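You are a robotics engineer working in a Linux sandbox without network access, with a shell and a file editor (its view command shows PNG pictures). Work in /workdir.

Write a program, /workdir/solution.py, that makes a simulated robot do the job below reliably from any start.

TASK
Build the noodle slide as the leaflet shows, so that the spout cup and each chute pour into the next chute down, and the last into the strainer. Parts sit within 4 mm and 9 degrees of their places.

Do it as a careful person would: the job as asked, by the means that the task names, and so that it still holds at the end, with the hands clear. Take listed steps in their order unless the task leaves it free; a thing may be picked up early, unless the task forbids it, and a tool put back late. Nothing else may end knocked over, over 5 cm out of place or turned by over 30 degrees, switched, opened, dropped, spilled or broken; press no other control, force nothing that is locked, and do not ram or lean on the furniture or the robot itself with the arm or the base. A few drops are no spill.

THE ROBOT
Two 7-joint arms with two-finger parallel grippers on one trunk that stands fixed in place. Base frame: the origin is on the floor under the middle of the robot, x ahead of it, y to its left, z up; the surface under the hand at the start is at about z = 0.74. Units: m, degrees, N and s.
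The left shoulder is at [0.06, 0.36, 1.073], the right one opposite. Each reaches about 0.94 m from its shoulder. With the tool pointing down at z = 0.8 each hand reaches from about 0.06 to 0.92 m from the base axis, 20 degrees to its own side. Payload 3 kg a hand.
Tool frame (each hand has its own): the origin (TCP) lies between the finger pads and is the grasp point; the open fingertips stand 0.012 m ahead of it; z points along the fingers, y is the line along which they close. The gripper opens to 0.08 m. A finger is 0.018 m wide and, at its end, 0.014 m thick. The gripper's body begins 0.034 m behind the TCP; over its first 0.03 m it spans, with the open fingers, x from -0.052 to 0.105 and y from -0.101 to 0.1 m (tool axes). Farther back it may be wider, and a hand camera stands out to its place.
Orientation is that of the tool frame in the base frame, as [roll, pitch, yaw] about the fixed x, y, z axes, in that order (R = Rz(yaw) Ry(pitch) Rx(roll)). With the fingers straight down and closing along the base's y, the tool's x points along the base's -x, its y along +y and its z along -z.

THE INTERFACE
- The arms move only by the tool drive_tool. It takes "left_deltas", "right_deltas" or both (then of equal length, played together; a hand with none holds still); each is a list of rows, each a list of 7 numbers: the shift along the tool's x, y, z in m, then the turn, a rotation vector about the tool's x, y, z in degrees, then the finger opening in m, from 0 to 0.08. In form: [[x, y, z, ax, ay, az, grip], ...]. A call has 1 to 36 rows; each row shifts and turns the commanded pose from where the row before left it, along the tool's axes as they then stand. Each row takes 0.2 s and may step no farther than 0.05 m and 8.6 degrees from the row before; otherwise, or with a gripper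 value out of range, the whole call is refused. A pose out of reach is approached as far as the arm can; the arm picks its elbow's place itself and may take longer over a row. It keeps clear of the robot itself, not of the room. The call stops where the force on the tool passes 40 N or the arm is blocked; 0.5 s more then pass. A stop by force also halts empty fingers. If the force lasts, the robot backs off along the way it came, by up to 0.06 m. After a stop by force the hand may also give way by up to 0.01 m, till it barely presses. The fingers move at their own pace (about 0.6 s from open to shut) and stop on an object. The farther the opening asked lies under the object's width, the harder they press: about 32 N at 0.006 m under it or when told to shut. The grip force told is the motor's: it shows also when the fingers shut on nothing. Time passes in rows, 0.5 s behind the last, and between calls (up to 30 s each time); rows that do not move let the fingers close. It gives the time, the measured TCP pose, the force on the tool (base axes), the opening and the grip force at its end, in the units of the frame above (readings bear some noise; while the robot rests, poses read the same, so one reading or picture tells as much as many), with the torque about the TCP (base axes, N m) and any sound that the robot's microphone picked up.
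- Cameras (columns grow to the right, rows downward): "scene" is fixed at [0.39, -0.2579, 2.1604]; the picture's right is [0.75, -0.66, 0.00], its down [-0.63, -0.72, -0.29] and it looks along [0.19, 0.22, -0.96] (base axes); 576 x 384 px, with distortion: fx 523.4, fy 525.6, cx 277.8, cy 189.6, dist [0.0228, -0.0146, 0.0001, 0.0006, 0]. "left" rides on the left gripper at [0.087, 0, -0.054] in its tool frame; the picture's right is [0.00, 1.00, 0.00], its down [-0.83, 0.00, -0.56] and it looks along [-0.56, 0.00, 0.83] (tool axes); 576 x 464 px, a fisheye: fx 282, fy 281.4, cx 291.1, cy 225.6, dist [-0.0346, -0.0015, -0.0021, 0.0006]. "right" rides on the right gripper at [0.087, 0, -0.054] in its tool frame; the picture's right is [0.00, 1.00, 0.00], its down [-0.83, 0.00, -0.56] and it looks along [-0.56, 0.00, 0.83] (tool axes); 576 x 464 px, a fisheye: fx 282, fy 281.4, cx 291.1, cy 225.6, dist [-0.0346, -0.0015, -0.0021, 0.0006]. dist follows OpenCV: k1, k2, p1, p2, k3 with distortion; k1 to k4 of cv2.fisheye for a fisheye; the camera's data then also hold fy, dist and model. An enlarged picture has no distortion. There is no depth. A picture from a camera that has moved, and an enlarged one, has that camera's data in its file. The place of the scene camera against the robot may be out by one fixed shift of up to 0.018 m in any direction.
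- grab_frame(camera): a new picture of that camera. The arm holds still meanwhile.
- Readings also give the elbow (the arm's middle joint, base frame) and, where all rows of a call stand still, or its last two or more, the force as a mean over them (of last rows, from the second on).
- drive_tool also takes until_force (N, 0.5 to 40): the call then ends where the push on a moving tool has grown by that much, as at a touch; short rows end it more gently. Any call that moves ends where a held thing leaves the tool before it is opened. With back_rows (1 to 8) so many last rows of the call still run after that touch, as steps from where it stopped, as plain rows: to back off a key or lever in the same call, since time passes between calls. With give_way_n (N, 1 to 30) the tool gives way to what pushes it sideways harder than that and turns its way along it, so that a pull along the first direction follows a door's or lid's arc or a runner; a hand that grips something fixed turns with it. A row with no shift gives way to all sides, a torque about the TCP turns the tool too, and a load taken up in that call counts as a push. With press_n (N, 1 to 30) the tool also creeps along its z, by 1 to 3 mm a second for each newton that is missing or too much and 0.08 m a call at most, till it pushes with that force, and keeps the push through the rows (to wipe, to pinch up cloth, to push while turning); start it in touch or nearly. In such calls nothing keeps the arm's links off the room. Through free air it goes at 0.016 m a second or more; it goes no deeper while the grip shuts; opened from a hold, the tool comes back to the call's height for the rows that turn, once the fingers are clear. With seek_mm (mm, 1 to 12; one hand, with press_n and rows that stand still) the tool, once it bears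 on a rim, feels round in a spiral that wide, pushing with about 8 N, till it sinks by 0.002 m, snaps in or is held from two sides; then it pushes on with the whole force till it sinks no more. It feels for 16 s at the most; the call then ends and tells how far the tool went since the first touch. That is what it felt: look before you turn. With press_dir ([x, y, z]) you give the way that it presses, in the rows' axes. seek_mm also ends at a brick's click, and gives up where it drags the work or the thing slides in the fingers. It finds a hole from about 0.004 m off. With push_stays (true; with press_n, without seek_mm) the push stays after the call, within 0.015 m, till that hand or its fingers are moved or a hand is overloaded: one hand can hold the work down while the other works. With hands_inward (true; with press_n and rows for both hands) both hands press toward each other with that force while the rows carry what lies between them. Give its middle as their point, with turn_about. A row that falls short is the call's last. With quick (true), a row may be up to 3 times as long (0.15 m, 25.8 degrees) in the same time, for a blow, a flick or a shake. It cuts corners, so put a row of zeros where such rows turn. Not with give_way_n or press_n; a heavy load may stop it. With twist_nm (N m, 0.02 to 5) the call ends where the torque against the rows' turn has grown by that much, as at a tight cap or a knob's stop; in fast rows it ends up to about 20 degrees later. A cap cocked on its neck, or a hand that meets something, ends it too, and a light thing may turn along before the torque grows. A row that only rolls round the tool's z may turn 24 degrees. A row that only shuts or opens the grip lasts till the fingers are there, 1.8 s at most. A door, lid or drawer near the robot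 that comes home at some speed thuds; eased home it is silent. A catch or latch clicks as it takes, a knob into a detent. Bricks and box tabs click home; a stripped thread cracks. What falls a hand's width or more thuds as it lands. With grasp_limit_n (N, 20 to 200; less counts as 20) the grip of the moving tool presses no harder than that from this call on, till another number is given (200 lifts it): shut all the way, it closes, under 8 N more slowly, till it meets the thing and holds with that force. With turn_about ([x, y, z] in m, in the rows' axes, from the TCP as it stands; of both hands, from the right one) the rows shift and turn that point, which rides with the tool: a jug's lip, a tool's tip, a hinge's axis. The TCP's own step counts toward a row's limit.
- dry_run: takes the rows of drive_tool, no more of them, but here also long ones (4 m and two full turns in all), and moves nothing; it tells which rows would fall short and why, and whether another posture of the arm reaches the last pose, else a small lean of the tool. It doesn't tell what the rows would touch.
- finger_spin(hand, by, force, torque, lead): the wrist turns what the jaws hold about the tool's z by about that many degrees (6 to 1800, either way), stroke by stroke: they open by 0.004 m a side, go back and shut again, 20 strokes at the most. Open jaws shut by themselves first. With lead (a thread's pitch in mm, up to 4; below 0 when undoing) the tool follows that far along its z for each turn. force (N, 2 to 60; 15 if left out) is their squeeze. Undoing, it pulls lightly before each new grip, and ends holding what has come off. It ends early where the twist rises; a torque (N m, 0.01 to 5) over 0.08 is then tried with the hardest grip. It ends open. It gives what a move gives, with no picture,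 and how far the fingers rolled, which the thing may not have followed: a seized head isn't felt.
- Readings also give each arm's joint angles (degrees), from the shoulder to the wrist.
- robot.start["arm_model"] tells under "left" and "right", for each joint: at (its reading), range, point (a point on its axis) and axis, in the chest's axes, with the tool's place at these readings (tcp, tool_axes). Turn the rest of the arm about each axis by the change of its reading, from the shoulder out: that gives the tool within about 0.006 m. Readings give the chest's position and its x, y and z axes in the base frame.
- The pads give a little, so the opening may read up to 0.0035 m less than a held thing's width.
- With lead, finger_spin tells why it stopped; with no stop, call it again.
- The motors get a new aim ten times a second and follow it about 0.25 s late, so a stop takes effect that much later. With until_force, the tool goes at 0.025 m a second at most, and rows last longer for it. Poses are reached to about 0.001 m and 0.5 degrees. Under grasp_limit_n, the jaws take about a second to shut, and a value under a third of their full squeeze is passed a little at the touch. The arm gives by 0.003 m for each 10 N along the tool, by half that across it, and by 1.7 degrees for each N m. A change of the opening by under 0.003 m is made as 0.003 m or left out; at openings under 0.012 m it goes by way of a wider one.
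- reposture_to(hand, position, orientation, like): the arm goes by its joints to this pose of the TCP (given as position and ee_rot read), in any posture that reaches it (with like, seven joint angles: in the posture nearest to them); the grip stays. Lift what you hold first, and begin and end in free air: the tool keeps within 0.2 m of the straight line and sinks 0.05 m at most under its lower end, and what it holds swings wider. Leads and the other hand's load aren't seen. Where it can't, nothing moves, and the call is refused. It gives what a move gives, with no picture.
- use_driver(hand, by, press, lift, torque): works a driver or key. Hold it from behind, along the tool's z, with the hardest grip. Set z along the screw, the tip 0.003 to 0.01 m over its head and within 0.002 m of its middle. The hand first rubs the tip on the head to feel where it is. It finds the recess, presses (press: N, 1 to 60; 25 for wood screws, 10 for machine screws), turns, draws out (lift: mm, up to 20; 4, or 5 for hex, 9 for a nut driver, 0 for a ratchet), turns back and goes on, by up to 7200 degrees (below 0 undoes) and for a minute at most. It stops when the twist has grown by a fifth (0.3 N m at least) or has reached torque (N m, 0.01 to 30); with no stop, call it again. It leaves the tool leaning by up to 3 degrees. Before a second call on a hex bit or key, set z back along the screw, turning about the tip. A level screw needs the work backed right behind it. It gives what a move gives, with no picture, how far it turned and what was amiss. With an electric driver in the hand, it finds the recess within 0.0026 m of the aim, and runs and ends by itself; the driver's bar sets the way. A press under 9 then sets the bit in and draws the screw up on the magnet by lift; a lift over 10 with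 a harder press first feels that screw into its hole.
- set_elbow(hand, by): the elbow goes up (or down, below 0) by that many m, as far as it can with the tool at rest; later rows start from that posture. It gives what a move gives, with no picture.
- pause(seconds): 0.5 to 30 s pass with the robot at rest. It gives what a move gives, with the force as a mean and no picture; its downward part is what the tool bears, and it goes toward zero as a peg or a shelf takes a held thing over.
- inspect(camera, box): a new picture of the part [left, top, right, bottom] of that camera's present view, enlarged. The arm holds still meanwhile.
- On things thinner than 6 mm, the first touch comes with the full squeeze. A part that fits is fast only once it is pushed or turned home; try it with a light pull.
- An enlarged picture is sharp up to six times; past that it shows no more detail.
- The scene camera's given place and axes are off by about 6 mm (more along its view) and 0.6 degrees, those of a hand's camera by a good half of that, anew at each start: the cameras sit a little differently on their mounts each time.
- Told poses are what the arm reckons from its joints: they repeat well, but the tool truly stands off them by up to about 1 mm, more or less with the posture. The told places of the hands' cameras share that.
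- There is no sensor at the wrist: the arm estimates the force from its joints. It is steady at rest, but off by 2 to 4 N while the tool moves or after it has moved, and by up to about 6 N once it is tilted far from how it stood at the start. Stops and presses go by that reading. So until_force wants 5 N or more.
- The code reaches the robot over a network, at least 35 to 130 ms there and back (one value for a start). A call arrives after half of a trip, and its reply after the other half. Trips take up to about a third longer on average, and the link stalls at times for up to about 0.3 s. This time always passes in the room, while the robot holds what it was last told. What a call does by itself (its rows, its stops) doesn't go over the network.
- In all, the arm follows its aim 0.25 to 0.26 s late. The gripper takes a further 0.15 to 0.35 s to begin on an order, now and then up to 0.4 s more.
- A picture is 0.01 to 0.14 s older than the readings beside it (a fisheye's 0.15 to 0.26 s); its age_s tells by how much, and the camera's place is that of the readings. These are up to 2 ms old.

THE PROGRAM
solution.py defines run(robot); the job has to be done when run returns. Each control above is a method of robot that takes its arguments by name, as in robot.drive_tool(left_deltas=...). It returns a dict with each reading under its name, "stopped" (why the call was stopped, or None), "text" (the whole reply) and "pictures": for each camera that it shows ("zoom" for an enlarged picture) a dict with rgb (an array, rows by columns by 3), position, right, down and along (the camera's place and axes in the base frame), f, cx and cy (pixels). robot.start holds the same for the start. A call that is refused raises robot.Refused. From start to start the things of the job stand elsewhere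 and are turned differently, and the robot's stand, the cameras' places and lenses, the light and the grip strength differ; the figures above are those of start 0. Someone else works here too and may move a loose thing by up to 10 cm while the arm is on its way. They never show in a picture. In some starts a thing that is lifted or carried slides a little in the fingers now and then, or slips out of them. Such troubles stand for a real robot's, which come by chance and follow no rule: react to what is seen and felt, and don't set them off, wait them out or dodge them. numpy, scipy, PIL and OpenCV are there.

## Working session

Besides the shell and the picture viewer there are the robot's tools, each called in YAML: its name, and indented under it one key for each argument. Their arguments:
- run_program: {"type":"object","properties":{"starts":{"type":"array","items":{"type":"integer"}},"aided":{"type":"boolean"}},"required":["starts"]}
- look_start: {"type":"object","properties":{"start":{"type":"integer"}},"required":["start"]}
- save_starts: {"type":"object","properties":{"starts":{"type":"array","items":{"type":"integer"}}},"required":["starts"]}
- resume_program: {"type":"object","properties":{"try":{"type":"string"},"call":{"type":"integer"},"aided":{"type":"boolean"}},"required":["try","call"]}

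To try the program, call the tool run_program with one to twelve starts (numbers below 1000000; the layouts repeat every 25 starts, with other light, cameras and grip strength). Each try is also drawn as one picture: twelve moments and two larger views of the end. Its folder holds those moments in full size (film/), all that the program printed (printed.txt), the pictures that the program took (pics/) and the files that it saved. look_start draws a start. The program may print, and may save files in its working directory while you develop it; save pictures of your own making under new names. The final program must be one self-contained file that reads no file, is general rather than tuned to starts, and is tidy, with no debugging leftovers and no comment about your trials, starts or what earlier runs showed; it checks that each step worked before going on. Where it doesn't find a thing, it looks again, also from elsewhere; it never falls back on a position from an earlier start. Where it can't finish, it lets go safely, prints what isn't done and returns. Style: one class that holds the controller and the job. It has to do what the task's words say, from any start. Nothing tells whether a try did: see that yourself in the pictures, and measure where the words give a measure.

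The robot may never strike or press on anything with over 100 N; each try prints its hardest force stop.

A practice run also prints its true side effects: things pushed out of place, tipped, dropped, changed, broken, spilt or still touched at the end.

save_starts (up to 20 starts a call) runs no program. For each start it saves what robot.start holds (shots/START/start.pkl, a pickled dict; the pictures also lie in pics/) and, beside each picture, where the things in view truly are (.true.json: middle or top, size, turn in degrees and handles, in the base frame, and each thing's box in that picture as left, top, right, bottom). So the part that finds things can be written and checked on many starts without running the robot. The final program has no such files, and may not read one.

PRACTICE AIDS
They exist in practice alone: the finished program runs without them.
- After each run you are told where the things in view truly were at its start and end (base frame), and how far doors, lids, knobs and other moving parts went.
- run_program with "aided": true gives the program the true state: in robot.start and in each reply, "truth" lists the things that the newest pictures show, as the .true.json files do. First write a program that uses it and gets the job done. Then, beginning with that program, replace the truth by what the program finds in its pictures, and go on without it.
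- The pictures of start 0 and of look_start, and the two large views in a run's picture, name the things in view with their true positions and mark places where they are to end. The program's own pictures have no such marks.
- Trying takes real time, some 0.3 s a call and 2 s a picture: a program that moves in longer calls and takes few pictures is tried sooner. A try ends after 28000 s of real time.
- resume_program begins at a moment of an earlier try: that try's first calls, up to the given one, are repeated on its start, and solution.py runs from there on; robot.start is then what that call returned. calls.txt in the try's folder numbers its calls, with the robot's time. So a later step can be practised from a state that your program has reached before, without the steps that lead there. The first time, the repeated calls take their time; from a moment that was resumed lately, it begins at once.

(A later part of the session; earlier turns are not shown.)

```bash
cd /workdir; cat src/00_head.py src/20_kit.py; cat src/50_job.py | sed -n 1,400p
```

```text
"""Builds the noodle slide with two arms, in the order of its leaflet.

Every thing is a model made of a few solids. The hand cameras find each model by its colours
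and measure it by its edges; the same solids keep the hands clear of whatever stands about.
Lengths are in m and angles in degrees, except in the models, which are given in mm.
"""
from functools import lru_cache, partial
from itertools import islice
from types import SimpleNamespace as Record

import cv2
import numpy as np
from scipy.optimize import least_squares
from scipy.spatial.transform import Rotation

MM = 0.001
UP = np.array([0.0, 0.0, 1.0])
HANDS = ("right", "left")
OTHER, SIDE = {"right": "left", "left": "right"}, {"right": -1, "left": 1}
TABLE_HEIGHT = 0.74
TRAY_FLOOR = 4 * MM
WIDE_OPEN = 0.08
HOVER = 50 * MM
AZIMUTH_STEP = 15




# ---------------------------------------------------------------- the kit

WIGGLE = (0, 4, -4, 0)


def cylinder(radius, low, high, colour=None, **more):
    return solid([(0, low), (radius, low), (radius, high), (0, high)], colour, **more)


def peg(place, colour):
    return solid([(0, 0), (6.1, 0), (6.1, 12), (4.4, 15), (0, 15)], colour, place, form="square")


def gutter(outline, height, slope):
    """A half pipe of bamboo that falls along +x."""
    colours = tuple("green" if side == 1 else "cream" for side in range(len(outline)))
    lying = pose(turn=(0, slope, 0)) @ pose(turn=(0, 0, 90)) @ pose(turn=(90, 0, 0))
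    return solid(outline, colours, (0, 0, height), turn_of(lying), "half")


def tray(size, colour):
    outline = [(0, 0), (12, 0), (12, 14), (9, 14), (9, 4), (0, 4)]
    return [solid(outline, colour, core=np.array(size) / 2 - 12)]


def hold(tips, width, period=0, cost=0.0, along=0, short=0, turn=(0, 0, 0), pinch=False):
    """How fingers take a part, in mm and degrees.

    Their tips are at this height and so far along its x, or stop short of there. They close along its y after the
    turn, or along a line that is whole periods on from there (0: any line). To pinch a thin wall they have to come
    in along their own length, and they then can't twist the part into its seat.
    """
    return Record(tips=pose(np.array([along, 0, tips]) * MM, turn), width=width * MM, period=period, cost=cost,
                  short=short * MM, pinch=pinch)


def kind(solids, period, twists=(0,), depth=0.0, marked=False, holds=(), falls=(), fallen_holds=()):
    """A kind of thing.

    It looks the same again after a turn by its period (0: any turn). Of a marked kind only the last solid shows the
    turn: a peg, or a spout along its x. It sinks into its seat by its depth, at one of its twists, and topples by
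    one of its falls; lying, it may have other holds than standing.
    """
    return Record(solids=solids, period=period, twists=twists, depth=depth, marked=marked, holds=holds, falls=falls,
                  fallen_holds=fallen_holds or holds, spouted=marked and period == 360)


def toppled(angle, roll):
    """The fall of a round part backward, after which it rolls about its axis."""
    return turn_of(pose(turn=(0, -angle, 0)) @ upright(yaw=roll))


def pillar(height):
    solids = [cylinder(13.05, 0.4, height, "green"), peg((0, 0, height), "cream")]
    return kind(solids, period=90, twists=WIGGLE, depth=15 * MM, marked=True, falls=[(0, 90, 0)],
                holds=[hold(height + 2, 12, 90), hold(height - 19, 26, cost=2)],
                fallen_holds=[hold(share * height - 14, 26, cost=short / 2, short=short)
                              for share in (0.6, 0.9) for short in (6, 13)])


PEGS = {"pump": (-110.15, 3.95), "shortest pillar": (38.0, -75.0), "short pillar": (89.9, 8.05),
        "tall pillar": (4.9, 65.95), "tallest pillar": (-105.1, 65.85)}
PILLARS = {"shortest pillar": 35, "short pillar": 84, "tall pillar": 133, "tallest pillar": 170}
STRAINER_RING = (-58.05, -64.1)
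DISH_RINGS = ((-38.05, 11.9), (26.0, -4.05))
BASIN_HALF, BASIN_WALL = np.array([150.0, 110.0]), 3

BASIN = [
    solid([(0, 0), (15, 0), (15, 32), (12, 32), (12, 6), (0, 6)], "navy", core=BASIN_HALF - 15, drawn=False),
    solid([(24.5, 6.5), (28.4, 6.5), (28.7, 12.4), (25.6, 12.4)], "white", (*STRAINER_RING, 0)),
    *(solid([(0, 6.2), (15.8, 6.2), (15.2, 12.4), (0, 12.4)], "white", (*spot, 0)) for spot in PEGS.values()),
    *(peg((*spot, 12.4), "white") for spot in PEGS.values()),
    *(solid([(17.2, 24.3), (20.7, 24.3), (21, 30.5), (17.9, 30.5)], "white", (*spot, 0)) for spot in DISH_RINGS),
    *(cylinder(20.7, 6, 24.3, "navy", place=(*spot, 0), drawn=False) for spot in DISH_RINGS)]
CHUTE = [
    gutter([(0, -75), (22.9, -75), (22.9, 75.3), (19.9, 75.3), (19.9, -71.8), (0, -71.8)], 43, 8),
    cylinder(15.2, 0, 19, "green", drawn=False)]
SPOUT_CUP = [
    solid([(0, 0.3), (16.8, 0.3), (16.8, 18), (26.8, 22), (27, 62.4), (23.8, 62.4), (24, 24.3), (0, 24.3)],
          "green"),
    gutter([(6.6, 27), (8, 27), (8, 52.8), (6.6, 52.8)], 41.1, 7)]
STRAINER = [solid([(0, 0.5), (22.7, 0.5), (23.7, 9.7), (31.1, 40.4), (28.3, 40.4), (21, 4.3), (0, 4.3)], "yellow")]
DISH = [solid([(0, 0), (15.2, 0), (16.2, 8.1), (22.1, 26), (19.3, 26), (13.5, 4), (0, 4)], "red")]
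PUMP = [solid([(0, 0.4), (22, 0.4), (22.3, 46.3), (22.4, 51.4), (0, 51.4)], "white"), cylinder(6.9, 51.4, 54.9, "red")]
LID = [solid([(0, 0), (23, 0), (23, 7.1), (27.9, 7.1), (27.9, 11), (0, 11)], "cream"),
       solid([(0, 11), (6.6, 11), (7.7, 24.1), (0, 24.1)], "green")]
OPEN_PADS = [block((-9.2, 40.3, -5.5), (9.2, 49.1, 9.2), "dark"), block((-9.2, -49.1, -5.5), (9.2, -40.3, 9.2), "dark")]
CHUTE_HOLDS = [
    *(hold(30 - 0.14 * along, 46, 180, abs(along) / 15, along) for along in range(-45, 46, 15)),
    hold(38.9, 3.2, 180, cost=10, along=-74.7, turn=turn_of(pose(turn=(0, 8, 0)) @ upright(yaw=90)), pinch=True)]

KINDS = {
    "open pads": kind(OPEN_PADS, period=180),
    "basin": kind(BASIN, period=360),
    "blue tray": kind(tray((300, 220), "blue"), period=180),
    "cream tray": kind(tray((230, 300), "cream"), period=180),
    "leaflet": kind([block((-2, -210, -8), (2, 210, 274), "paper", (0, 20, 0))], period=360),
    **{name: pillar(height) for name, height in PILLARS.items()},
    "chute": kind(CHUTE, period=360, twists=WIGGLE, depth=15 * MM, holds=CHUTE_HOLDS,
                  falls=[(0, -26, 0), (20, -25, 0), (-20, -25, 0), (76, -2, 0), (-76, -2, 0)],
                  fallen_holds=[*CHUTE_HOLDS, hold(-6, 30.4, 180, cost=10, short=6, turn=(0, 0, 90))]),
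    "spout cup": kind(SPOUT_CUP, period=360, twists=WIGGLE, depth=15 * MM, marked=True,
                      falls=[toppled(angle, roll) for angle in (62, 90) for roll in (0, -113, 113)],
                      holds=[hold(44, 54), hold(40, 54, cost=4, short=8)]),
    "strainer": kind(STRAINER, period=0, depth=6 * MM, falls=[(0, 78, 0)], holds=[hold(28, 62)]),
    "dish": kind(DISH, period=0, depth=6 * MM, falls=[(0, 75, 0)], holds=[hold(14, 43)]),
    "pump": kind(PUMP, period=0, twists=range(0, 91, 5), depth=15 * MM, falls=[(0, 90, 0)],
                 holds=[hold(24, 44.5), hold(28, 44.5, cost=2), hold(28, 44.5, cost=4, short=8)]),
    "lid": kind(LID, period=0, depth=7 * MM, holds=[hold(12.7, 15)]),
}


def seat(spot, height, yaw=0.0):
    return upright(np.array([*spot, height]) * MM, yaw)


def on_pillar(name, yaw, above=0.0):
    return seat(PEGS[name], 12 + PILLARS[name] + above, yaw)


# The leaflet's steps: which kind of part goes where, in the basin's frame.
STEPS = [
    ("pump", seat(PEGS["pump"], 12)),
    ("strainer", seat(STRAINER_RING, 6)),
    ("dish", seat(DISH_RINGS[0], 24)),
    ("dish", seat(DISH_RINGS[1], 24)),
    ("shortest pillar", seat(PEGS["shortest pillar"], 12)),
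    ("chute", on_pillar("shortest pillar", 180)),
    ("short pillar", seat(PEGS["short pillar"], 12)),
    ("chute", on_pillar("short pillar", -90)),
    ("tall pillar", seat(PEGS["tall pillar"], 12)),
    ("chute", on_pillar("tall pillar", 0)),
    ("tallest pillar", seat(PEGS["tallest pillar"], 12)),
    ("spout cup", on_pillar("tallest pillar", 0)),
    ("lid", on_pillar("tallest pillar", 0, above=55.2)),
]
# The table stands in a corner: a wall runs along its left side, beyond the cream tray.
WALL = [block((-300, 0, 0), (1400, 100, 2000))]
WALL_BEYOND_TRAY, NEAREST_WALL = 0.31, 0.53
TRAY_FROM_EDGE = 0.015
TABLE = placed([block((450, -1000, -60), (1400, 1000, 0))], upright(TABLE_HEIGHT * UP))


# ---------------------------------------------------------------- the job

DETOUR_EFFORT, BLIND_EFFORT = 5.0, 4.0
LIKE_ENOUGH = 0.2
ELBOW_ROOM = 0.13
OVER_ALL_PARTS = TABLE_HEIGHT + 0.24
# A wall twists out of a weak pinch; to turn the basin, the fingers stand askew across it like a fork.
FORK_ANGLE, FORK_PLAY, WALL_OPENING = 45, 12 * MM, 22 * MM
# A hand waits far enough out that its elbow stays ahead of its shoulder, and can't swing out against the wall.
PARKING, BEYOND_TRAY = (0.68, 0.37, 1.12), 0.15
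# Poses of the left hand as (x, y, z, yaw, tilt); the right hand's are their mirror images.
LOOKOUTS = ((0.62, 0.36, 1.02, -50, 5), (0.56, 0.2, 1.04, 0, 0), (0.6, 0.02, 1.0, 55, 10))
TABLE_SPOTS = [(0.72, 0.0), (0.72, -0.33), (0.72, 0.33)]


class NoodleSlide:
    """The controller and the job. Whatever doesn't work raises RuntimeError, and is taken up anew.

    Each thing has a pose, which is None while it is missing, and once it is built in, a seat on the basin.
    """

    def __init__(self, robot):
        start = robot.start
        self.robot, self.reading = robot, start
        self.shoulder = {hand: np.add(start["chest position"], start["arm_model"][hand]["point"][0]) for hand in HANDS}
        self.mount = {hand: inverse(self.tool(hand)) @ camera_of(start["pictures"][hand]) for hand in HANDS}
        self.opening = dict.fromkeys(HANDS, WIDE_OPEN)
        self.white = {}
        largest_first = sorted((name for name, _ in STEPS), key=lambda name: -model(name).size)
        self.things = [Record(name=name, pose=None, seat=None, last_seen=None, alarms=0, shifts=0)
                       for name in ["basin", "blue tray", "cream tray", "leaflet", *largest_first]]
        self.basin, self.leaflet = self.things[0], self.things[3]
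        self.trays, self.parts = self.things[1:3], self.things[4:]
        self.held, self.hemmed_in = None, []
        self.slide_in_doubt = False
        self.setbacks, self.chance = 0, np.random.default_rng(0)

    # ------------------------------------------------------------ what stands where

    def known(self, things, but=()):
        return [thing for thing in things if thing.pose is not None and not any(thing is other for other in but)]

    def solids(self, but=()):
        """The solids of all things that are known and in no hand."""
        things = self.known(self.things, [*but, self.held and self.held.part])
        return [body for thing in things for body in placed(KINDS[thing.name].solids, thing.pose)]

    def obstacles(self, hand, but=()):
        """All that a hand has to keep clear of, while the other one is parked."""
        wall = max([NEAREST_WALL] + [tray.pose[1, 3] + WALL_BEYOND_TRAY for tray in self.known(self.trays)])
        parked = self.parking(OTHER[hand])
        bodies = TABLE + placed(WALL, pose((0, wall, 0))) + placed(PARKED_ARM, pose(place_of(parked)))
        if self.held and self.held.hand != hand:
            bodies += placed(KINDS[self.held.part.name].solids, parked @ inverse(self.held.grip.tool))
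        return self.solids(but) + bodies

    def parking(self, hand):
        x, y, z = PARKING
        y = max([y] + [SIDE[hand] * tray.pose[1, 3] + BEYOND_TRAY for tray in self.known(self.trays)])
        return pointing((x, SIDE[hand] * y, z))

    def built(self):
        """The parts that are built in, highest first."""
        return sorted((part for part in self.parts if part.seat is not None), key=lambda part: -part.seat[2, 3])

    def top_of_tower(self, seat):
        """The highest part that is built over the same peg or ring as the seat, if there is one."""
        return next((part for part in self.built() if np.allclose(part.seat[:2, 3], seat[:2, 3])), None)

    def open_steps(self):
        return [(name, seat) for name, seat in STEPS
                if not any(np.allclose(place_of(part.seat), place_of(seat)) for part in self.built())]

    def note_basin(self, at):
        """Notes where the basin stands, and with it all that is built on it."""
        self.basin.pose = upright((*place_of(at)[:2], TABLE_HEIGHT), yaw_of(at))
        for part in self.built():
            part.pose = self.basin.pose @ part.seat

    @staticmethod
    def note_missing(thing):
        thing.last_seen, thing.pose, thing.seat = thing.pose, None, None

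    @staticmethod
    def is_over(vessel, spots):
        return (abs(apply(inverse(vessel.pose), spots))[:, :2] < KINDS[vessel.name].solids[0].high[:2]).all(1)

    def is_in_basin(self, at):
        return self.basin.pose is not None and self.is_over(self.basin, place_of(at))[0]

    def floor_under(self, spots):
        """The height at which a part would stand on each spot."""
        heights = np.full(len(spots), TABLE_HEIGHT)
        for thing in self.known([self.basin, *self.trays]):
            heights[self.is_over(thing, spots)] += KINDS[thing.name].solids[0].outline[-1, 1]
        return heights

    def grounded(self, thing, at):
        """The pose of a part that stands loose outside the basin, at the height of the floor; any other as it is."""
        if not KINDS[thing.name].holds or has_fallen(at) or self.is_in_basin(at):
            return at
        return raised(at, self.floor_under(place_of(at)[None])[0] - at[2, 3])

    # ------------------------------------------------------------ moving

    def tool(self, hand):
        at = pose(self.reading[hand + "_position"])
        at[:3, :3] = Rotation.from_euler("xyz", self.reading[hand + "_ee_rot"], degrees=True).as_matrix()
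        return at

    def gap(self, hand):
        return self.reading[hand + "_gripper_width"]

    def is_empty(self, hand, width):
        """Whether the fingers have shut too far to have a thing of this width between them."""
        return self.gap(hand) < max(width - 6 * MM, width / 3)

    def command(self, control, **arguments):
        """Gives the robot one order, and follows the held part by the readings."""
        try:
            self.reading = control(**arguments)
        except self.robot.Refused as refusal:
            raise RuntimeError(f"the robot refused: {refusal}") from refusal
        if self.held:
            hand, part, grip = self.held.hand, self.held.part, self.held.grip
            part.pose = self.tool(hand) @ inverse(grip.tool)
            if self.is_empty(hand, grip.width) or "left the tool" in (self.reading["stopped"] or ""):
                self.note_missing(part)
                self.let_go(hand, grip.opening)
                raise RuntimeError(f"the {part.name} slipped out of the fingers")

    def drive(self, hand, poses=(), opening=None, rest=0, **options):
        """Sets the fingers, leads the tool through the poses and lets it rest. Tells why it stopped, if it did."""
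        track = [self.tool(hand)]
        if opening is not None:
            self.opening[hand] = float(min(opening, WIDE_OPEN))
            track.append(track[0])
        for index, at in enumerate(poses):
            track += [*track[-1:] * (index > 0), *glide(self.shoulder[hand], track[-1], at)]
        track = np.array(track + track[-1:] * rest)
        rows = np.column_stack([step_between(track[:-1], track[1:]), np.full(len(track) - 1, self.opening[hand])])
        for first in range(0, len(rows), 36):
            self.command(self.robot.drive_tool, **{hand + "_deltas": rows[first:first + 36].tolist()}, **options)
            if self.reading["stopped"]:
                break
        return self.reading["stopped"]

    def move(self, hand, *poses, opening=None, rest=2):
        """Drives through free air and makes sure that the tool gets there."""
        for _ in range(2):
            stopped = self.drive(hand, poses, opening, rest)
            if stopped:
                self.rise(hand)
                raise RuntimeError(f"the {hand} hand was stopped: {stopped}")
            poses, opening = poses[-1:], None
            miss = step_between(self.tool(hand), poses[0])
            if length(miss[:3]) < 5 * MM and length(miss[3:]) < 2:
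                return
        raise RuntimeError(f"the {hand} hand fell short")

    def rise(self, hand):
        """Frees a hand that may be hemmed in."""
        if self.tool(hand)[2, 3] < PARKING[2]:
            self.drive(hand, [raised(self.tool(hand), HOVER)], until_force=8)

    def raise_elbow(self, hand):
        """Keeps the forearm where the planning takes it to be."""
        if length(self.reading[hand + "_elbow"] - posture(self.shoulder[hand], self.tool(hand)).elbow) > 0.045:
            self.command(self.robot.set_elbow, hand=hand, by=0.1)

    def way_to(self, hand, goal):
        """Corners of a free way for the tool, if there is one; at need it leads by the parking place."""
        holding = self.held and self.held.hand == hand
        balls = laden(self.held.part.name, self.held.grip) if holding else hand_balls(self.opening[hand])
        lowest = OVER_ALL_PARTS if any(part.pose is None for part in self.parts) else 0.0
        way = partial(route, self.shoulder[hand], balls=balls, bodies=self.obstacles(hand), lowest=lowest)
        direct, parking = way(self.tool(hand), goal), self.parking(hand)
        legs = [direct] if direct else [way(self.tool(hand), parking), way(parking, goal)]
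        return all(legs) and sum(legs, [])

    def go(self, hand, goal):
        corners = self.way_to(hand, goal)
        if not corners:
            self.rise(hand)
            if self.held and self.held.hand == hand:
                self.put_aside()
            raise RuntimeError(f"the {hand} hand has no free way")
        self.move(hand, *corners)

    def park(self, hand):
        if not is_near(self.tool(hand), self.parking(hand)):
            self.go(hand, self.parking(hand))

    def come_forward(self):
        """Takes the hands from where they start, above all things but maybe close to a wall, straight to parking."""
        for hand in HANDS:
            self.move(hand, self.parking(hand))
            self.raise_elbow(hand)

    # ------------------------------------------------------------ finding

    def look(self, hand):
        """A view from the hand's camera, less the hand itself."""
        picture, tool = self.robot.grab_frame(camera=hand)["pictures"][hand], self.tool(hand)
        rgb, lens, slopes = picture["rgb"], lens_of(picture), gradients(picture["rgb"])
        view = Record(hand=hand, tool=tool, camera=tool @ self.mount[hand], lens=lens, spread={}, gradients=slopes,
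                      colours=colour_maps(rgb, self.white.setdefault(hand, white_of(rgb))), edges=edge_maps(*slopes),
                      free=lens_circle(lens, rgb.shape[:2]))
        return without(view, moved(hand_balls(self.gap(hand)), tool))

    def past_load(self, view):
        """The view less what the held part covers."""
        return without(view, moved(outline_balls(self.held.part.name), self.held.part.pose)) if self.held else view

    def whims(self, *shape):
        """Extra efforts by chance, so that what has failed is next tried in another way."""
        return self.chance.uniform(0, min(self.setbacks, 4), shape)

    def look_about(self, spot, count, hands=HANDS):
        """Views of a spot from above and from different sides."""
        tools = pointing((0, 0, 0), np.arange(0, 360, 15)[:, None], np.array([-25, -10, 5, 20])).reshape(-1, 4, 4)
        cameras = tools @ CAMERA
        sights = cameras[:, :3, 2]
        tools[:, :3, 3] = spot + sights * ((0.22 + cameras[:, 2, 3]) / sights[:, 2])[:, None] - place_of(cameras)
        efforts = np.array([strain(posture(self.shoulder[hand], tools).joints) for hand in hands])
        solids = self.solids()
        efforts += [hidden(spot[None] + 0.03 * UP, eye, solids)[0] * 5 for eye in place_of(tools @ CAMERA)]
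        efforts += 4 * ramp(tools[:, 0, 3], 0.6, 0.5) + self.whims(*efforts.shape)
        efforts += [[6 * bool(self.held and self.held.hand == hand)] for hand in hands]
        views = []
        while len(views) < count and np.isfinite(efforts).any():
            side, index = np.unravel_index(np.argmin(efforts), efforts.shape)
            hand, efforts[side, index] = hands[side], np.inf
            self.park(OTHER[hand])
            corners = self.way_to(hand, tools[index])
            if corners:
                self.move(hand, *corners)
                views.append(self.past_load(self.look(hand)))
                efforts += 4 * ramp(dot(sights, sights[index]), 0.75, 1.0) + 0.5
                efforts[side] -= 0.5
        return views

    def guesses(self, thing, views, but, lost):
        """Likely poses of a missing thing, by what the known things leave unexplained in the views."""
        name, step = thing.name, float(np.clip(model(thing.name).size / 20, 5 * MM, 20 * MM))
        spots = np.stack(np.meshgrid(np.arange(0.48, 1.15, step), np.arange(-0.8, 0.8, step), TABLE_HEIGHT), -1)
        spots = spots.reshape(-1, 3)
        if KINDS[name].holds:
            spots[:, 2] = self.floor_under(spots)
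        for other in self.known(self.parts + [self.leaflet] * lost, [*but, self.held and self.held.part]):
            spots = spots[length(spots - place_of(other.pose)) > 0.02]
            views = [without(view, moved(outline_balls(other.name), other.pose)) for view in views]
        rests = [pose(), *(at_rest(name, fall) for fall in KINDS[name].falls if lost)]
        return [at for rest in rests for at in search(name, rest, spots, step, views)]

    def stood_up(self, name, at):
        """The two poses in which a kind stands with its middle, and its length, where they are at this pose."""
        spot = middle_of(name, at)
        spot[2] = self.floor_under(spot[None])[0]
        return upright(spot, yaw_of(at) + np.array([0, 180])) @ pose(model(name).middle * [-1, -1, 0])

    def find(self, thing, views):
        """Searches the views for a missing thing, and tells if it is found.

        A part that has got lost may have fallen over or gone far, but more likely it has done neither.
        """
        def credit(fit):
            strayed = length((place_of(fit.pose) - place_of(thing.last_seen))[:2]) if lost else 0
            return fit.likeness * (1 - 0.2 * (lean_of(fit.pose) > 2) - 0.4 * ramp(strayed, 0.15, 0.25))

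        name, lost = thing.name, thing.last_seen is not None and thing is not self.basin
        carried = self.built() if thing is self.basin else []
        others = self.solids(carried)
        guesses = self.guesses(thing, views, carried, lost)
        fits = [examine(name, self.grounded(thing, at), views, others) for at in guesses]
        if lost:
            for at in [thing.last_seen, *(fit.pose for fit in sorted(fits, key=credit)[-2:])]:
                fits += [examine(name, standing, views, others) for standing in self.stood_up(name, at)]
            if self.is_in_basin(thing.last_seen):
                fits.append(best_fit(name, thing.last_seen, views[:3], others, SEATED_PLAYS))
        if fits and max(map(credit, fits)) > LIKE_ENOUGH:
            thing.pose = self.grounded(thing, max(fits, key=credit).pose)
        return thing.pose is not None

    def look_for(self, thing):
        """Looks for a thing round where it was last seen, then all over the table. It may be caught on a held part."""
        views, spots = [], [] if thing.last_seen is None else [place_of(thing.last_seen)[:2]]
        for spot in spots + TABLE_SPOTS:
            views += self.look_about(np.array([*spot, TABLE_HEIGHT + max(model(thing.name).middle[2], 0.02)]), 2)
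            if self.find(thing, views):
                return
        self.put_aside()
        raise RuntimeError(f"the {thing.name} isn't to be seen")

    def calibrate(self, views):
        """Finds how the cameras sit on their mounts: each must see its own open pads, and all the same basin."""
        def unpacked(values):
            *mounts, basin = nudged(given, values.reshape(3, 6) * [MM, MM, MM, 1, 1, 1])
            return dict(zip(HANDS, mounts)), basin

        def misfits(values):
            mounts, basin = unpacked(values)
            steps = [step_between(basin if name == "basin" else view.tool, view.tool @ mounts[view.hand] @ at)
                     for (name, view), at in zip(sightings, seen)]
            return np.concatenate([*map(np.dot, weights, steps),
                                   values / ([5, 5, 5, 0.5, 0.5, 0.5] * 2 + [50, 50, 0.5, 0.02, 0.02, 50])])

        given = np.array([*self.mount.values(), self.basin.pose])
        sightings = [("open pads", view) for view in views]
        sightings += [("basin", view) for view in views if in_sight(view, model("basin").points, given[2]).mean() > 0.6]
        for play in ((8, 8, 6, 0.7, 0.7, 2), (3, 3, 3, 0.7, 0.7, 0.7), (3, 3, 3, 0.7, 0.7, 0.7)):
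            seen, weights = [], []
            for name, view in sightings:
                expected, scatter = (self.basin.pose, 0.6 * MM) if name == "basin" else (view.tool, 0.2 * MM)
                found = measure(name, expected, [view if name == "basin" else unmasked(view)], [], play, expected)
                seen.append(inverse(view.camera) @ found.pose)
                weights.append(inverse(np.linalg.cholesky(found.doubt / 4 + np.diag([scatter] * 3 + [0.04] * 3) ** 2)))
            self.mount, basin = unpacked(least_squares(misfits, np.zeros(18), loss="soft_l1").x)
            self.note_basin(basin)
            for view in views:
                view.camera = view.tool @ self.mount[view.hand]

    def survey(self):
        """Looks over the table with both cameras, and finds what they show."""
        views = []
        for hand in HANDS:
            self.park(OTHER[hand])
            for x, y, z, yaw, tilt in LOOKOUTS:
                self.go(hand, pointing((x, SIDE[hand] * y, z), SIDE[hand] * yaw, tilt))
                views.append(self.look(hand))
            if self.basin.pose is None and not self.find(self.basin, views):
                self.look_for(self.basin)
            views += self.look_about(place_of(self.basin.pose) + 0.02 * UP, 1, (hand,))
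        self.note_basin(self.basin.pose)
        self.calibrate(views)
        for thing in self.things[1:]:
            self.find(thing, views)

    # ------------------------------------------------------------ checking

    def raise_alarm(self, part):
        """Has a part looked for that a view doesn't show; views that keep missing it are taken for poor ones."""
        part.alarms += 1
        if part.alarms < 4:
            if part.seat is None:
                self.note_missing(part)
            else:
                self.slide_in_doubt = True
            raise RuntimeError(f"the {part.name} isn't where it was")

    def watch(self, view):
        """Makes sure that no part near the hand has left its place."""
        for part in self.known(self.parts, [self.held and self.held.part]):
            if is_gone(part.name, part.pose, view, self.solids([part])):
                self.raise_alarm(part)

    def measure_basin(self, views):
        """The basin's pose as the views show it, if they show enough of it."""
        found = best_fit("basin", self.basin.pose, views, self.solids([self.basin]), BASIN_PLAYS)
        return found.pose if found.likeness > LIKE_ENOUGH else self.basin.pose

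    def check_loose(self, part, view):
        """Measures a loose part anew."""
        found = examine(part.name, part.pose, [view], self.solids([part]))
        if found.likeness < LIKE_ENOUGH / 2:
            self.raise_alarm(part)
        else:
            part.pose = self.grounded(part, found.pose)

    def check_held(self, view):
        """Measures how the held part sits in the fingers. It lies in their shade, so only its edges decide."""
        part, others = self.held.part, self.solids()
        if self.is_blind(raised(part.pose, [-HOVER]), [self.held.grip]).any():
            return
        fits = [measure(part.name, part.pose, [view], others, play, view.tool) for play in HELD_PLAYS]
        found = fits[np.argmax([fit.in_edges / 1.1 ** index for index, fit in enumerate(fits)])]
        part.pose = trued_by_spout(part.name, found.pose, [view], others)
        self.held.grip.tool = inverse(part.pose) @ view.tool

    def measure_seated(self, part, views, plays=SEATED_PLAYS):
        """A built part as the views show it: whether it shows at all, and whether it may be taken to sit right."""
        middle, others = upright(middle_of(part.name, part.pose)), self.solids([part])
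        found = best_fit(part.name, part.pose, views, others, plays)
        at = trued_by_spout(part.name, found.pose, views, others)
        miss = abs(step_between(middle, at @ inverse(part.pose) @ middle))
        in_place = length(miss[:2]) < 5 * MM and miss[2] < 3.5 * MM and lean_of(at) < 6.5
        in_line = miss[5] < 7.5 or not KINDS[part.name].period
        shown = found.likeness > 0.75 * LIKE_ENOUGH
        return Record(pose=at, shown=shown, sits_right=in_place and in_line if shown else found.share < 0.5)

    def check_seated(self, part, view):
        """Makes sure that a built part sits in its place."""
        if not self.measure_seated(part, [view]).sits_right:
            self.raise_alarm(part)

    def check_slide(self):
        """Looks the slide over from several sides: the top of each tower tells whether it stands right."""
        views = self.look_about(place_of(self.basin.pose) + 0.08 * UP, 3)
```

```bash
cd /workdir; cat src/50_job.py | sed -n 400,800p
```

```text
        views = self.look_about(place_of(self.basin.pose) + 0.08 * UP, 3)
        if not views:
            raise RuntimeError("no hand gets to look at the slide")
        tops = [part for part in self.built() if part is self.top_of_tower(part.seat)]
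        fits = [measure(thing.name, thing.pose, views, self.solids([thing]), BASIN_PLAYS[1])
                for thing in (self.basin, *tops)]
        if np.median([fit.likeness for fit in fits]) < 0.75 * LIKE_ENOUGH:
            self.note_missing(self.basin)
            if not self.find(self.basin, views):
                self.look_for(self.basin)
        self.note_basin(self.basin.pose)
        self.note_basin(self.measure_basin(views))
        for part in tops:
            found = self.measure_seated(part, views)
            if not found.sits_right:
                found = self.measure_seated(part, self.look_about(place_of(part.pose), 2) or views)
            if not found.sits_right:
                part.last_seen, part.pose, part.seat = part.pose, found.pose if found.shown else None, None
                raise RuntimeError(f"the {part.name} doesn't sit in its place")
        self.slide_in_doubt = False

    def catch_up(self):
        """Finds all that the job needs and that is missing."""
        for thing in (self.basin, *self.trays, *self.parts):
            if thing.pose is None:
                self.look_for(thing)
        if self.slide_in_doubt:
            self.check_slide()

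    # ------------------------------------------------------------ planning

    def efforts(self, places, grips, hands, twists=(0,)):
        """How hard it is for each hand to set a part down at each place by each grip, and to turn it there."""
        tools, which = np.unique([grip.tool for grip in grips], axis=0, return_inverse=True)
        turns = upright(yaw=np.unique(np.linspace(min(twists), max(twists), 3)))
        tools = np.array([raised(places, HOVER), *places @ turns[:, None]])[:, :, None] @ tools
        strains = np.array([strain(posture(self.shoulder[hand], tools).joints).max(0) for hand in hands])
        return strains[..., which.ravel()] + [np.inf if grip.pinch and any(twists) else grip.cost / 2 for grip in grips]

    def is_blind(self, places, grips):
        """Whether the slide would hide each place from the camera of a hand that hovers over it with each grip."""
        slide = self.solids([thing for thing in self.things if thing.seat is None])
        cameras = np.array([grip.tool for grip in grips]) @ CAMERA
        return np.array([hidden(place_of(raised(at, HOVER) @ cameras), place_of(at) + 0.02 * UP, slide)
                         for at in places])

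    def ways(self, part, start, ends, twists, surcharge=0.0):
        """Ways to bring a part from the start (None: from the hand that holds it) to one of the ends, easiest first."""
        def fits(place, turns):
            key = (hand, grip.opening, turns, np.round(place @ grip.tool + 1e-9, 4).tobytes())
            if key not in tested:
                tools = [*raised(place, np.linspace(0, HOVER, 5)), *place @ upright(yaw=turns)] @ grip.tool
                tools, balls = np.array([*tools, place @ entry(grip)]), hand_balls(grip.opening, grip.width)
                tested[key] = is_free(self.shoulder[hand], tools, balls, MM, obstacles[hand])
            return tested[key]

        obstacles, tested, routes_left = {hand: self.obstacles(hand, [part]) for hand in HANDS}, {}, 8
        hands, grips = ((self.held.hand,), [self.held.grip]) if start is None else (HANDS, grips_at(part.name, start))
        efforts = self.efforts(ends, grips, hands, twists) + surcharge + self.whims(len(hands), 1, len(grips))
        if len(ends):
            efforts += BLIND_EFFORT * self.is_blind(ends, grips)
        if start is not None:
            efforts += self.efforts(start[None], grips, hands)
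        for index in np.argsort(efforts, axis=None)[:np.isfinite(efforts).sum()]:
            side, which_end, which_grip = np.unravel_index(index, efforts.shape)
            hand, end, grip = hands[side], ends[which_end], grips[which_grip]
            if routes_left and (start is None or fits(start, (0,))) and fits(end, twists):
                lifted = self.tool(hand) if start is None else raised(start @ grip.tool, HOVER)
                goal, routes_left = raised(end @ grip.tool, HOVER), routes_left - 1
                way = partial(route, self.shoulder[hand], bodies=obstacles[hand])
                corners = way(lifted, goal, laden(part.name, grip))
                if corners and (start is None or way(self.parking(hand), lifted, hand_balls(grip.opening))):
                    yield Record(part=part, hand=hand, grip=grip, end=end, corners=corners, effort=efforts.flat[index])

    def is_in_the_way(self, part, at):
        """Whether at this pose a part is close, for its height, to another one that no hand could get at."""
        room = ELBOW_ROOM + 2 * model(part.name).middle[2]
        return any(length((middle_of(part.name, at) - middle_of(other.name, other.pose))[:2]) < room
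                   for other in self.known(self.hemmed_in, [part]))

    def spare_places(self, part, lying=False):
        """Poses on the trays in which the part would be clear of all others, standing or lying as it does now."""
        rest = at_rest(part.name, turn_of(part.pose)) if lying else pose()
        balls, places = outline_balls(part.name)[::7] + [0, 0, 0, 0.02], []
        chance, others = np.random.default_rng(0), self.solids([part, *self.trays])
        for tray in self.trays:
            room = KINDS[tray.name].solids[0].high - max(0.04, lying * 0.55 * model(part.name).size)
            spots = chance.uniform(-1, 1, (1500, 3)) * room * [1, 1, 0]
            tried = raised(tray.pose, TRAY_FLOOR) @ upright(spots, chance.uniform(0, 360, len(spots))) @ rest
            free = (at for at in tried if not (self.is_in_the_way(part, at) or touches(moved(balls, at), others)))
            places += islice(free, 90)
        return np.reshape(places, (-1, 4, 4))

    def detour(self, part, places, goals, twists=(0,), limit=np.inf):
        """The easiest way, within a limit of effort, to one of the places from which there is a way on to a goal."""
        if not len(places) or not len(goals):
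            return None
        grips = grips_at(part.name, places[0])
        last_leg = self.efforts(goals, grips, HANDS, twists).min(1, keepdims=True)
        onward = (self.efforts(places, grips, HANDS) + last_leg).min((0, 2))[:, None] + DETOUR_EFFORT
        for way in self.ways(part, None if self.held else part.pose, places, (0,), onward):
            if way.effort > limit:
                break
            if any(self.ways(part, way.end, goals, twists)):
                return way
        return None

    def plan(self, part, seat):
        """The easiest way to bring a part to the seat, or to a spare place from which there is a way on.

        A fallen part is stood up first; if no hand can do that where it lies, it is laid down elsewhere.
        """
        twists, fallen = KINDS[part.name].twists, has_fallen(part.pose)
        start, goals = None if self.held else part.pose, fitting_turns(part.name, self.basin.pose @ seat)
        direct = None if fallen else next(self.ways(part, start, goals, twists), None)
        if not direct or not (self.held or part.shifts or direct.effort < DETOUR_EFFORT):
            standing = self.spare_places(part)
            way = self.detour(part, standing, goals, twists, direct.effort if direct else np.inf)
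            if fallen and not way:
                way = self.detour(part, self.spare_places(part, lying=True), standing)
            if way:
                return Record(**vars(way), final=False)
        return direct and Record(**vars(direct), final=True)

    def plan_clearing(self, part, loose):
        """A way to take a close neighbour away from a part that no hand gets at."""
        self.hemmed_in = [part]
        for other in sorted(loose, key=lambda other: length(place_of(other.pose - part.pose))):
            if self.is_in_the_way(other, other.pose):
                for way in self.ways(other, other.pose, self.spare_places(other), (0,)):
                    return way
        raise RuntimeError(f"there is no way to bring the {part.name} to its seat")

    def building_effort(self, basin):
        """Roughly how hard the hands would find it to reach all seats, with the basin at this pose."""
        total = 0
        for name, seat in STEPS:
            goals = fitting_turns(name, basin @ seat)[:4 if KINDS[name].period else 1]
            efforts = self.efforts(goals, grips_of(name), HANDS, KINDS[name].twists).min((1, 2))
            on_the_left = np.mean([part.pose[1, 3] for part in self.parts if part.name == name]) > 0
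            total += min(*efforts + DETOUR_EFFORT * np.array([on_the_left, not on_the_left]), 30)
        return total

    def basin_slides(self):
        """Free slides to the table's near edge as (path, turn), the most useful first: a pull, then maybe a swing."""
        def near_edge(name, at):
            return apply(at, model(name).points)[:, 0].min()

        def slide(start, aside, turn):
            pull = max(near_edge("basin", start @ upright(yaw=turn)) - table_edge, 0)
            shares = np.linspace(0, 1, 9)[1:]
            return pose(np.outer(shares, (-pull, aside, 0))) @ start @ upright(yaw=shares * turn)

        table_edge = min(near_edge(tray.name, tray.pose) for tray in self.trays) - TRAY_FROM_EDGE
        rim, slides = outline_balls("basin")[::9] + [0, 0, 0, 6 * MM], []
        for aside in np.arange(-4, 5) * 0.02:
            pull = slide(self.basin.pose, aside, 0)
            if touches(moved(rim, pull), self.solids([self.basin, self.leaflet])):
                continue
            slides.append((self.building_effort(pull[-1]) + 4 * abs(aside), pull[-1:], 0))
            for turn in (-90, -60, -30, 30, 60, 90):
                swing = slide(pull[-1], 0, turn)
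                swept, others = moved(rim, swing), self.solids([self.basin])
                if not touches(swept, others):
                    effort = self.building_effort(swing[-1]) + 4 * abs(aside) + 1 + abs(turn) / 90
                    effort += 4 * touches(swept + [0, 0, 0, FORK_PLAY], others)
                    slides.append((effort, np.vstack([pull[-1:], swing]), turn))
        staying = self.building_effort(self.basin.pose) - 0.5
        return [(path, turn) for effort, path, turn in sorted(slides, key=lambda each: each[0]) if effort < staying]

    # ------------------------------------------------------------ handling

    def hover(self, hand, tool, opening):
        """Brings the empty hand over a pose, and gives its view from there."""
        self.park(OTHER[hand])
        self.opening[hand] = min(opening, WIDE_OPEN)
        self.go(hand, above(tool))
        self.raise_elbow(hand)
        view = self.look(hand)
        self.watch(view)
        return view

    def grasp(self, hand, thing, grips, width):
        """Lowers the hovering hand through these poses on a thing, and shuts it. What feels wrong is missing."""
        tools, opening = thing.pose @ grips, self.opening[hand]
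        if not is_near(above(tools[0]), self.tool(hand)):
            raise RuntimeError("the grip has to be planned anew")
        if self.drive(hand, [above(tools[0], HOVER - 3 * MM), *tools], until_force=7):
            self.note_missing(thing)
            self.move(hand, above(tools[0]))
            raise RuntimeError(f"the {hand} hand met something on its way down to the {thing.name}")
        self.drive(hand, opening=0, rest=1)
        if self.is_empty(hand, width) or abs(self.gap(hand) - width) > 4 * MM:
            self.note_missing(thing)
            self.let_go(hand, opening)
            raise RuntimeError(f"the {hand} hand didn't get its grip on the {thing.name}")

    def let_go(self, hand, opening):
        self.held = None
        self.move(hand, above(self.tool(hand)), opening=opening)

    def slide_basin(self, hand, path, pinch, fork):
        """Pulls the basin to the path's first pose by a pinch, and swings it through the others by the fork."""
        self.slide_in_doubt = True
        self.check_loose(self.basin, self.hover(hand, self.basin.pose @ pinch, WALL_OPENING))
        self.grasp(hand, self.basin, [pinch], BASIN_WALL * MM)
        if not self.drive(hand, path[:1] @ pinch, until_force=25) and len(path) > 1:
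            self.drive(hand, path @ fork, WALL_OPENING, until_force=25)
        self.note_basin(path[-1])
        self.let_go(hand, self.gap(hand) + 12 * MM)
        self.check_slide()
        miss = step_between(self.basin.pose, path[-1])
        if length(miss[:3]) > 0.02 or abs(miss[5]) > 10:
            raise RuntimeError("the basin didn't slide along")

    def draw_basin_near(self):
        """Slides the basin by its near wall to where the hands reach all of it."""
        self.catch_up()
        square = upright(yaw=wrap(yaw_of(self.basin.pose), 90) - yaw_of(self.basin.pose))
        wall = np.array([BASIN_WALL / 2 - BASIN_HALF @ abs(square[:2, 0]), 0, 33]) * MM
        for path, turn in self.basin_slides():
            pinches, forks = square @ pointing(wall, np.add.outer([0, np.sign(turn) * FORK_ANGLE], [-90, 90]))
            tools = np.vstack([[self.basin.pose @ pinches, path[0] @ pinches], path[:, None] @ forks])
            efforts = np.array([strain(posture(self.shoulder[hand], tools).joints).max(0) for hand in HANDS])
            side, which = np.unravel_index(np.argmin(efforts), efforts.shape)
            hand, obstacles = HANDS[side], self.obstacles(HANDS[side], [self.basin])
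            if is_free(self.shoulder[hand], tools[:, which], hand_balls(WALL_OPENING), 3 * MM, obstacles):
                return self.slide_basin(hand, path, pinches[which], forks[which])

    def choose(self):
        """The way for the next step's part; but first for whatever is loose in the basin or stands in the way.

        Of like parts the one nearest to the basin goes first, before the growing slide hems it in.
        """
        loose = sorted((part for part in self.parts if part.seat is None), key=lambda part: -part.pose[2, 3])
        astray = [part for part in loose if self.is_in_basin(part.pose)][:1]
        name, seat = next(step for step in self.open_steps() if not astray or step[0] == astray[0].name)
        wanted = astray or sorted((part for part in loose if part.name == name),
                                  key=lambda part: (not part.shifts, length(place_of(part.pose - self.basin.pose))))
        self.hemmed_in = []
        ways = filter(None, (self.plan(part, seat) for part in wanted))
        return next(ways, None) or self.plan_clearing(wanted[0], loose)

    def fetch(self, way):
        """Picks up the part at the start of its way."""
        part, hand, grip = way.part, way.hand, way.grip
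        self.check_loose(part, self.hover(hand, part.pose @ entry(grip), grip.opening))
        self.grasp(hand, part, [entry(grip), grip.tool], grip.width)
        askew = step_between(part.pose @ grip.tool, self.tool(hand)) * [1, 0, 1, 0, 1, 0]
        grip = Record(**{**vars(grip), "tool": nudged(grip.tool, askew)})
        self.held = Record(hand=hand, part=part, grip=grip, tries=0)
        self.move(hand, raised(self.tool(hand), HOVER), rest=0)

    def lower(self, goal, depth=12 * MM, twists=(0,), slack=0.0):
        """Lowers the held part to its goal, at need twisting it under a light push. Tells at which twist it sank."""
        def height():
            return part.pose[2, 3] - goal[2, 3]

        hand, part, grip = self.held.hand, self.held.part, self.held.grip.tool
        if not is_near(raised(goal @ grip, HOVER), self.tool(hand)):
            raise RuntimeError("the way down has to be planned anew")
        down, sunk = (-UP @ (goal @ grip)[:3, :3]).tolist(), max(0.6 * depth, 3 * MM)
        self.move(hand, raised(goal, depth + 10 * MM) @ grip, rest=1)
        self.drive(hand, [raised(goal, -3 * MM) @ grip], until_force=6)
        for before, twist in zip((0, *twists), twists):
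            if twist != before:
                self.drive(hand, [part.pose @ upright(yaw=twist - before) @ grip], rest=1, press_n=7, press_dir=down)
            if abs(height()) > 1.8 * MM and height() < 0.7 * depth:
                self.drive(hand, rest=4, press_n=9, press_dir=down)
            if height() < sunk:
                break
        if -4.5 * MM - slack < height() < sunk + slack:
            return twist
        self.slide_in_doubt = True
        self.move(hand, raised(self.tool(hand), HOVER - height()))
        raise RuntimeError(f"the {part.name} didn't sink into its place")

    def carry(self, way):
        """Carries the held part to over the end of its way, and gives the view from there."""
        self.move(way.hand, *way.corners)
        self.raise_elbow(way.hand)
        view = self.look(way.hand)
        self.check_held(view)
        view = self.past_load(view)
        self.watch(view)
        return view

    def set_down(self, way):
        """Sets the held part down at a spare place; if it has given trouble, it is then looked at afresh."""
        self.carry(way)
        self.lower(way.end, slack=min(self.setbacks, 3) * 3 * MM)
        self.let_go(way.hand, way.grip.opening)
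        way.part.pose, way.part.shifts = way.end, way.part.shifts + 1
        if self.setbacks:
            self.note_missing(way.part)

    def put_aside(self):
        """Sets down on a tray what is held, if anything is; standing, if the grip allows it."""
        if not self.held:
            return
        hand, part = self.held.hand, self.held.part
        self.park(OTHER[hand])
        for lying in (False, True)[:1 + has_fallen(part.pose)]:
            for way in self.ways(part, None, self.spare_places(part, lying), (0,)):
                return self.set_down(way)
        self.rise(hand)
        raise RuntimeError(f"there is no room for the {part.name}")

    def aim(self, seat, view):
        """Where a seat is, by the basin and by the part that it lies on, which each try allows more play."""
        goal, support = self.measure_basin([view]) @ seat, self.top_of_tower(seat)
        if support:
            self.check_seated(support, view)
            found = self.measure_seated(support, [view], SEATED_PLAYS[:self.held.tries])
            if found.shown and found.sits_right:
                goal[:3, 3] = place_of(found.pose @ inverse(support.seat) @ seat)
        return goal

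    def deliver(self, seat):
        """Puts the held part on its seat, or down where another grip can take it over."""
        hand, part, kind_of_part = self.held.hand, self.held.part, KINDS[self.held.part.name]
        self.held.tries += 1
        self.park(OTHER[hand])
        way = self.plan(part, seat)
        if not way:
            return self.put_aside()
        if not way.final:
            return self.set_down(way)
        seat = inverse(self.basin.pose) @ way.end
        twist = self.lower(self.aim(seat, self.carry(way)), kind_of_part.depth, kind_of_part.twists)
        part.seat, self.setbacks = seat @ upright(yaw=twist), 0
        self.let_go(hand, way.grip.opening)
        self.note_basin(self.basin.pose)
        self.check_seated(part, self.look(hand))

    # ------------------------------------------------------------ the whole

    def build(self):
        """Takes the leaflet's open steps in their order, and looks the finished slide over."""
        for _ in range(5 * len(STEPS)):
            self.catch_up()
            if not self.open_steps():
                return self.check_slide()
            name, seat = self.open_steps()[0]
            if not self.held:
                self.fetch(self.choose())
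            elif self.held.part.name == name and self.held.tries < 3:
                self.deliver(seat)
            else:
                self.put_aside()
        raise RuntimeError("the work doesn't get on")

    def withdraw(self):
        """Sets straight down what is still held, and takes both hands away."""
        if self.held:
            hand = self.held.hand
            self.drive(hand, [raised(self.tool(hand), TABLE_HEIGHT - self.held.part.pose[2, 3])], until_force=6)
            self.let_go(hand, WIDE_OPEN)
        for hand in HANDS:
            self.park(hand)

    def persist(self, action, tries):
        """Takes an action up anew until it has worked. Tells whether it has."""
        told = None
        for _ in range(tries):
            try:
                action()
                return True
            except (RuntimeError, ValueError) as trouble:
                self.setbacks += 1
                if str(trouble) != told:
                    told = str(trouble)
                    print(f"Trouble: {told}.")
        return False

    def run(self):
        done = self.persist(self.come_forward, 3) and self.persist(self.survey, 3)
        if done:
            self.persist(self.draw_basin_near, 7)
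            done = self.persist(self.build, 30)
        self.persist(self.put_aside, 2)
        self.persist(self.withdraw, 4)
        if done:
            print("The noodle slide is built.")
        else:
            print("Not done:", ", ".join(name for name, _ in self.open_steps()) or "the last check")


def run(robot):
    NoodleSlide(robot).run()
```

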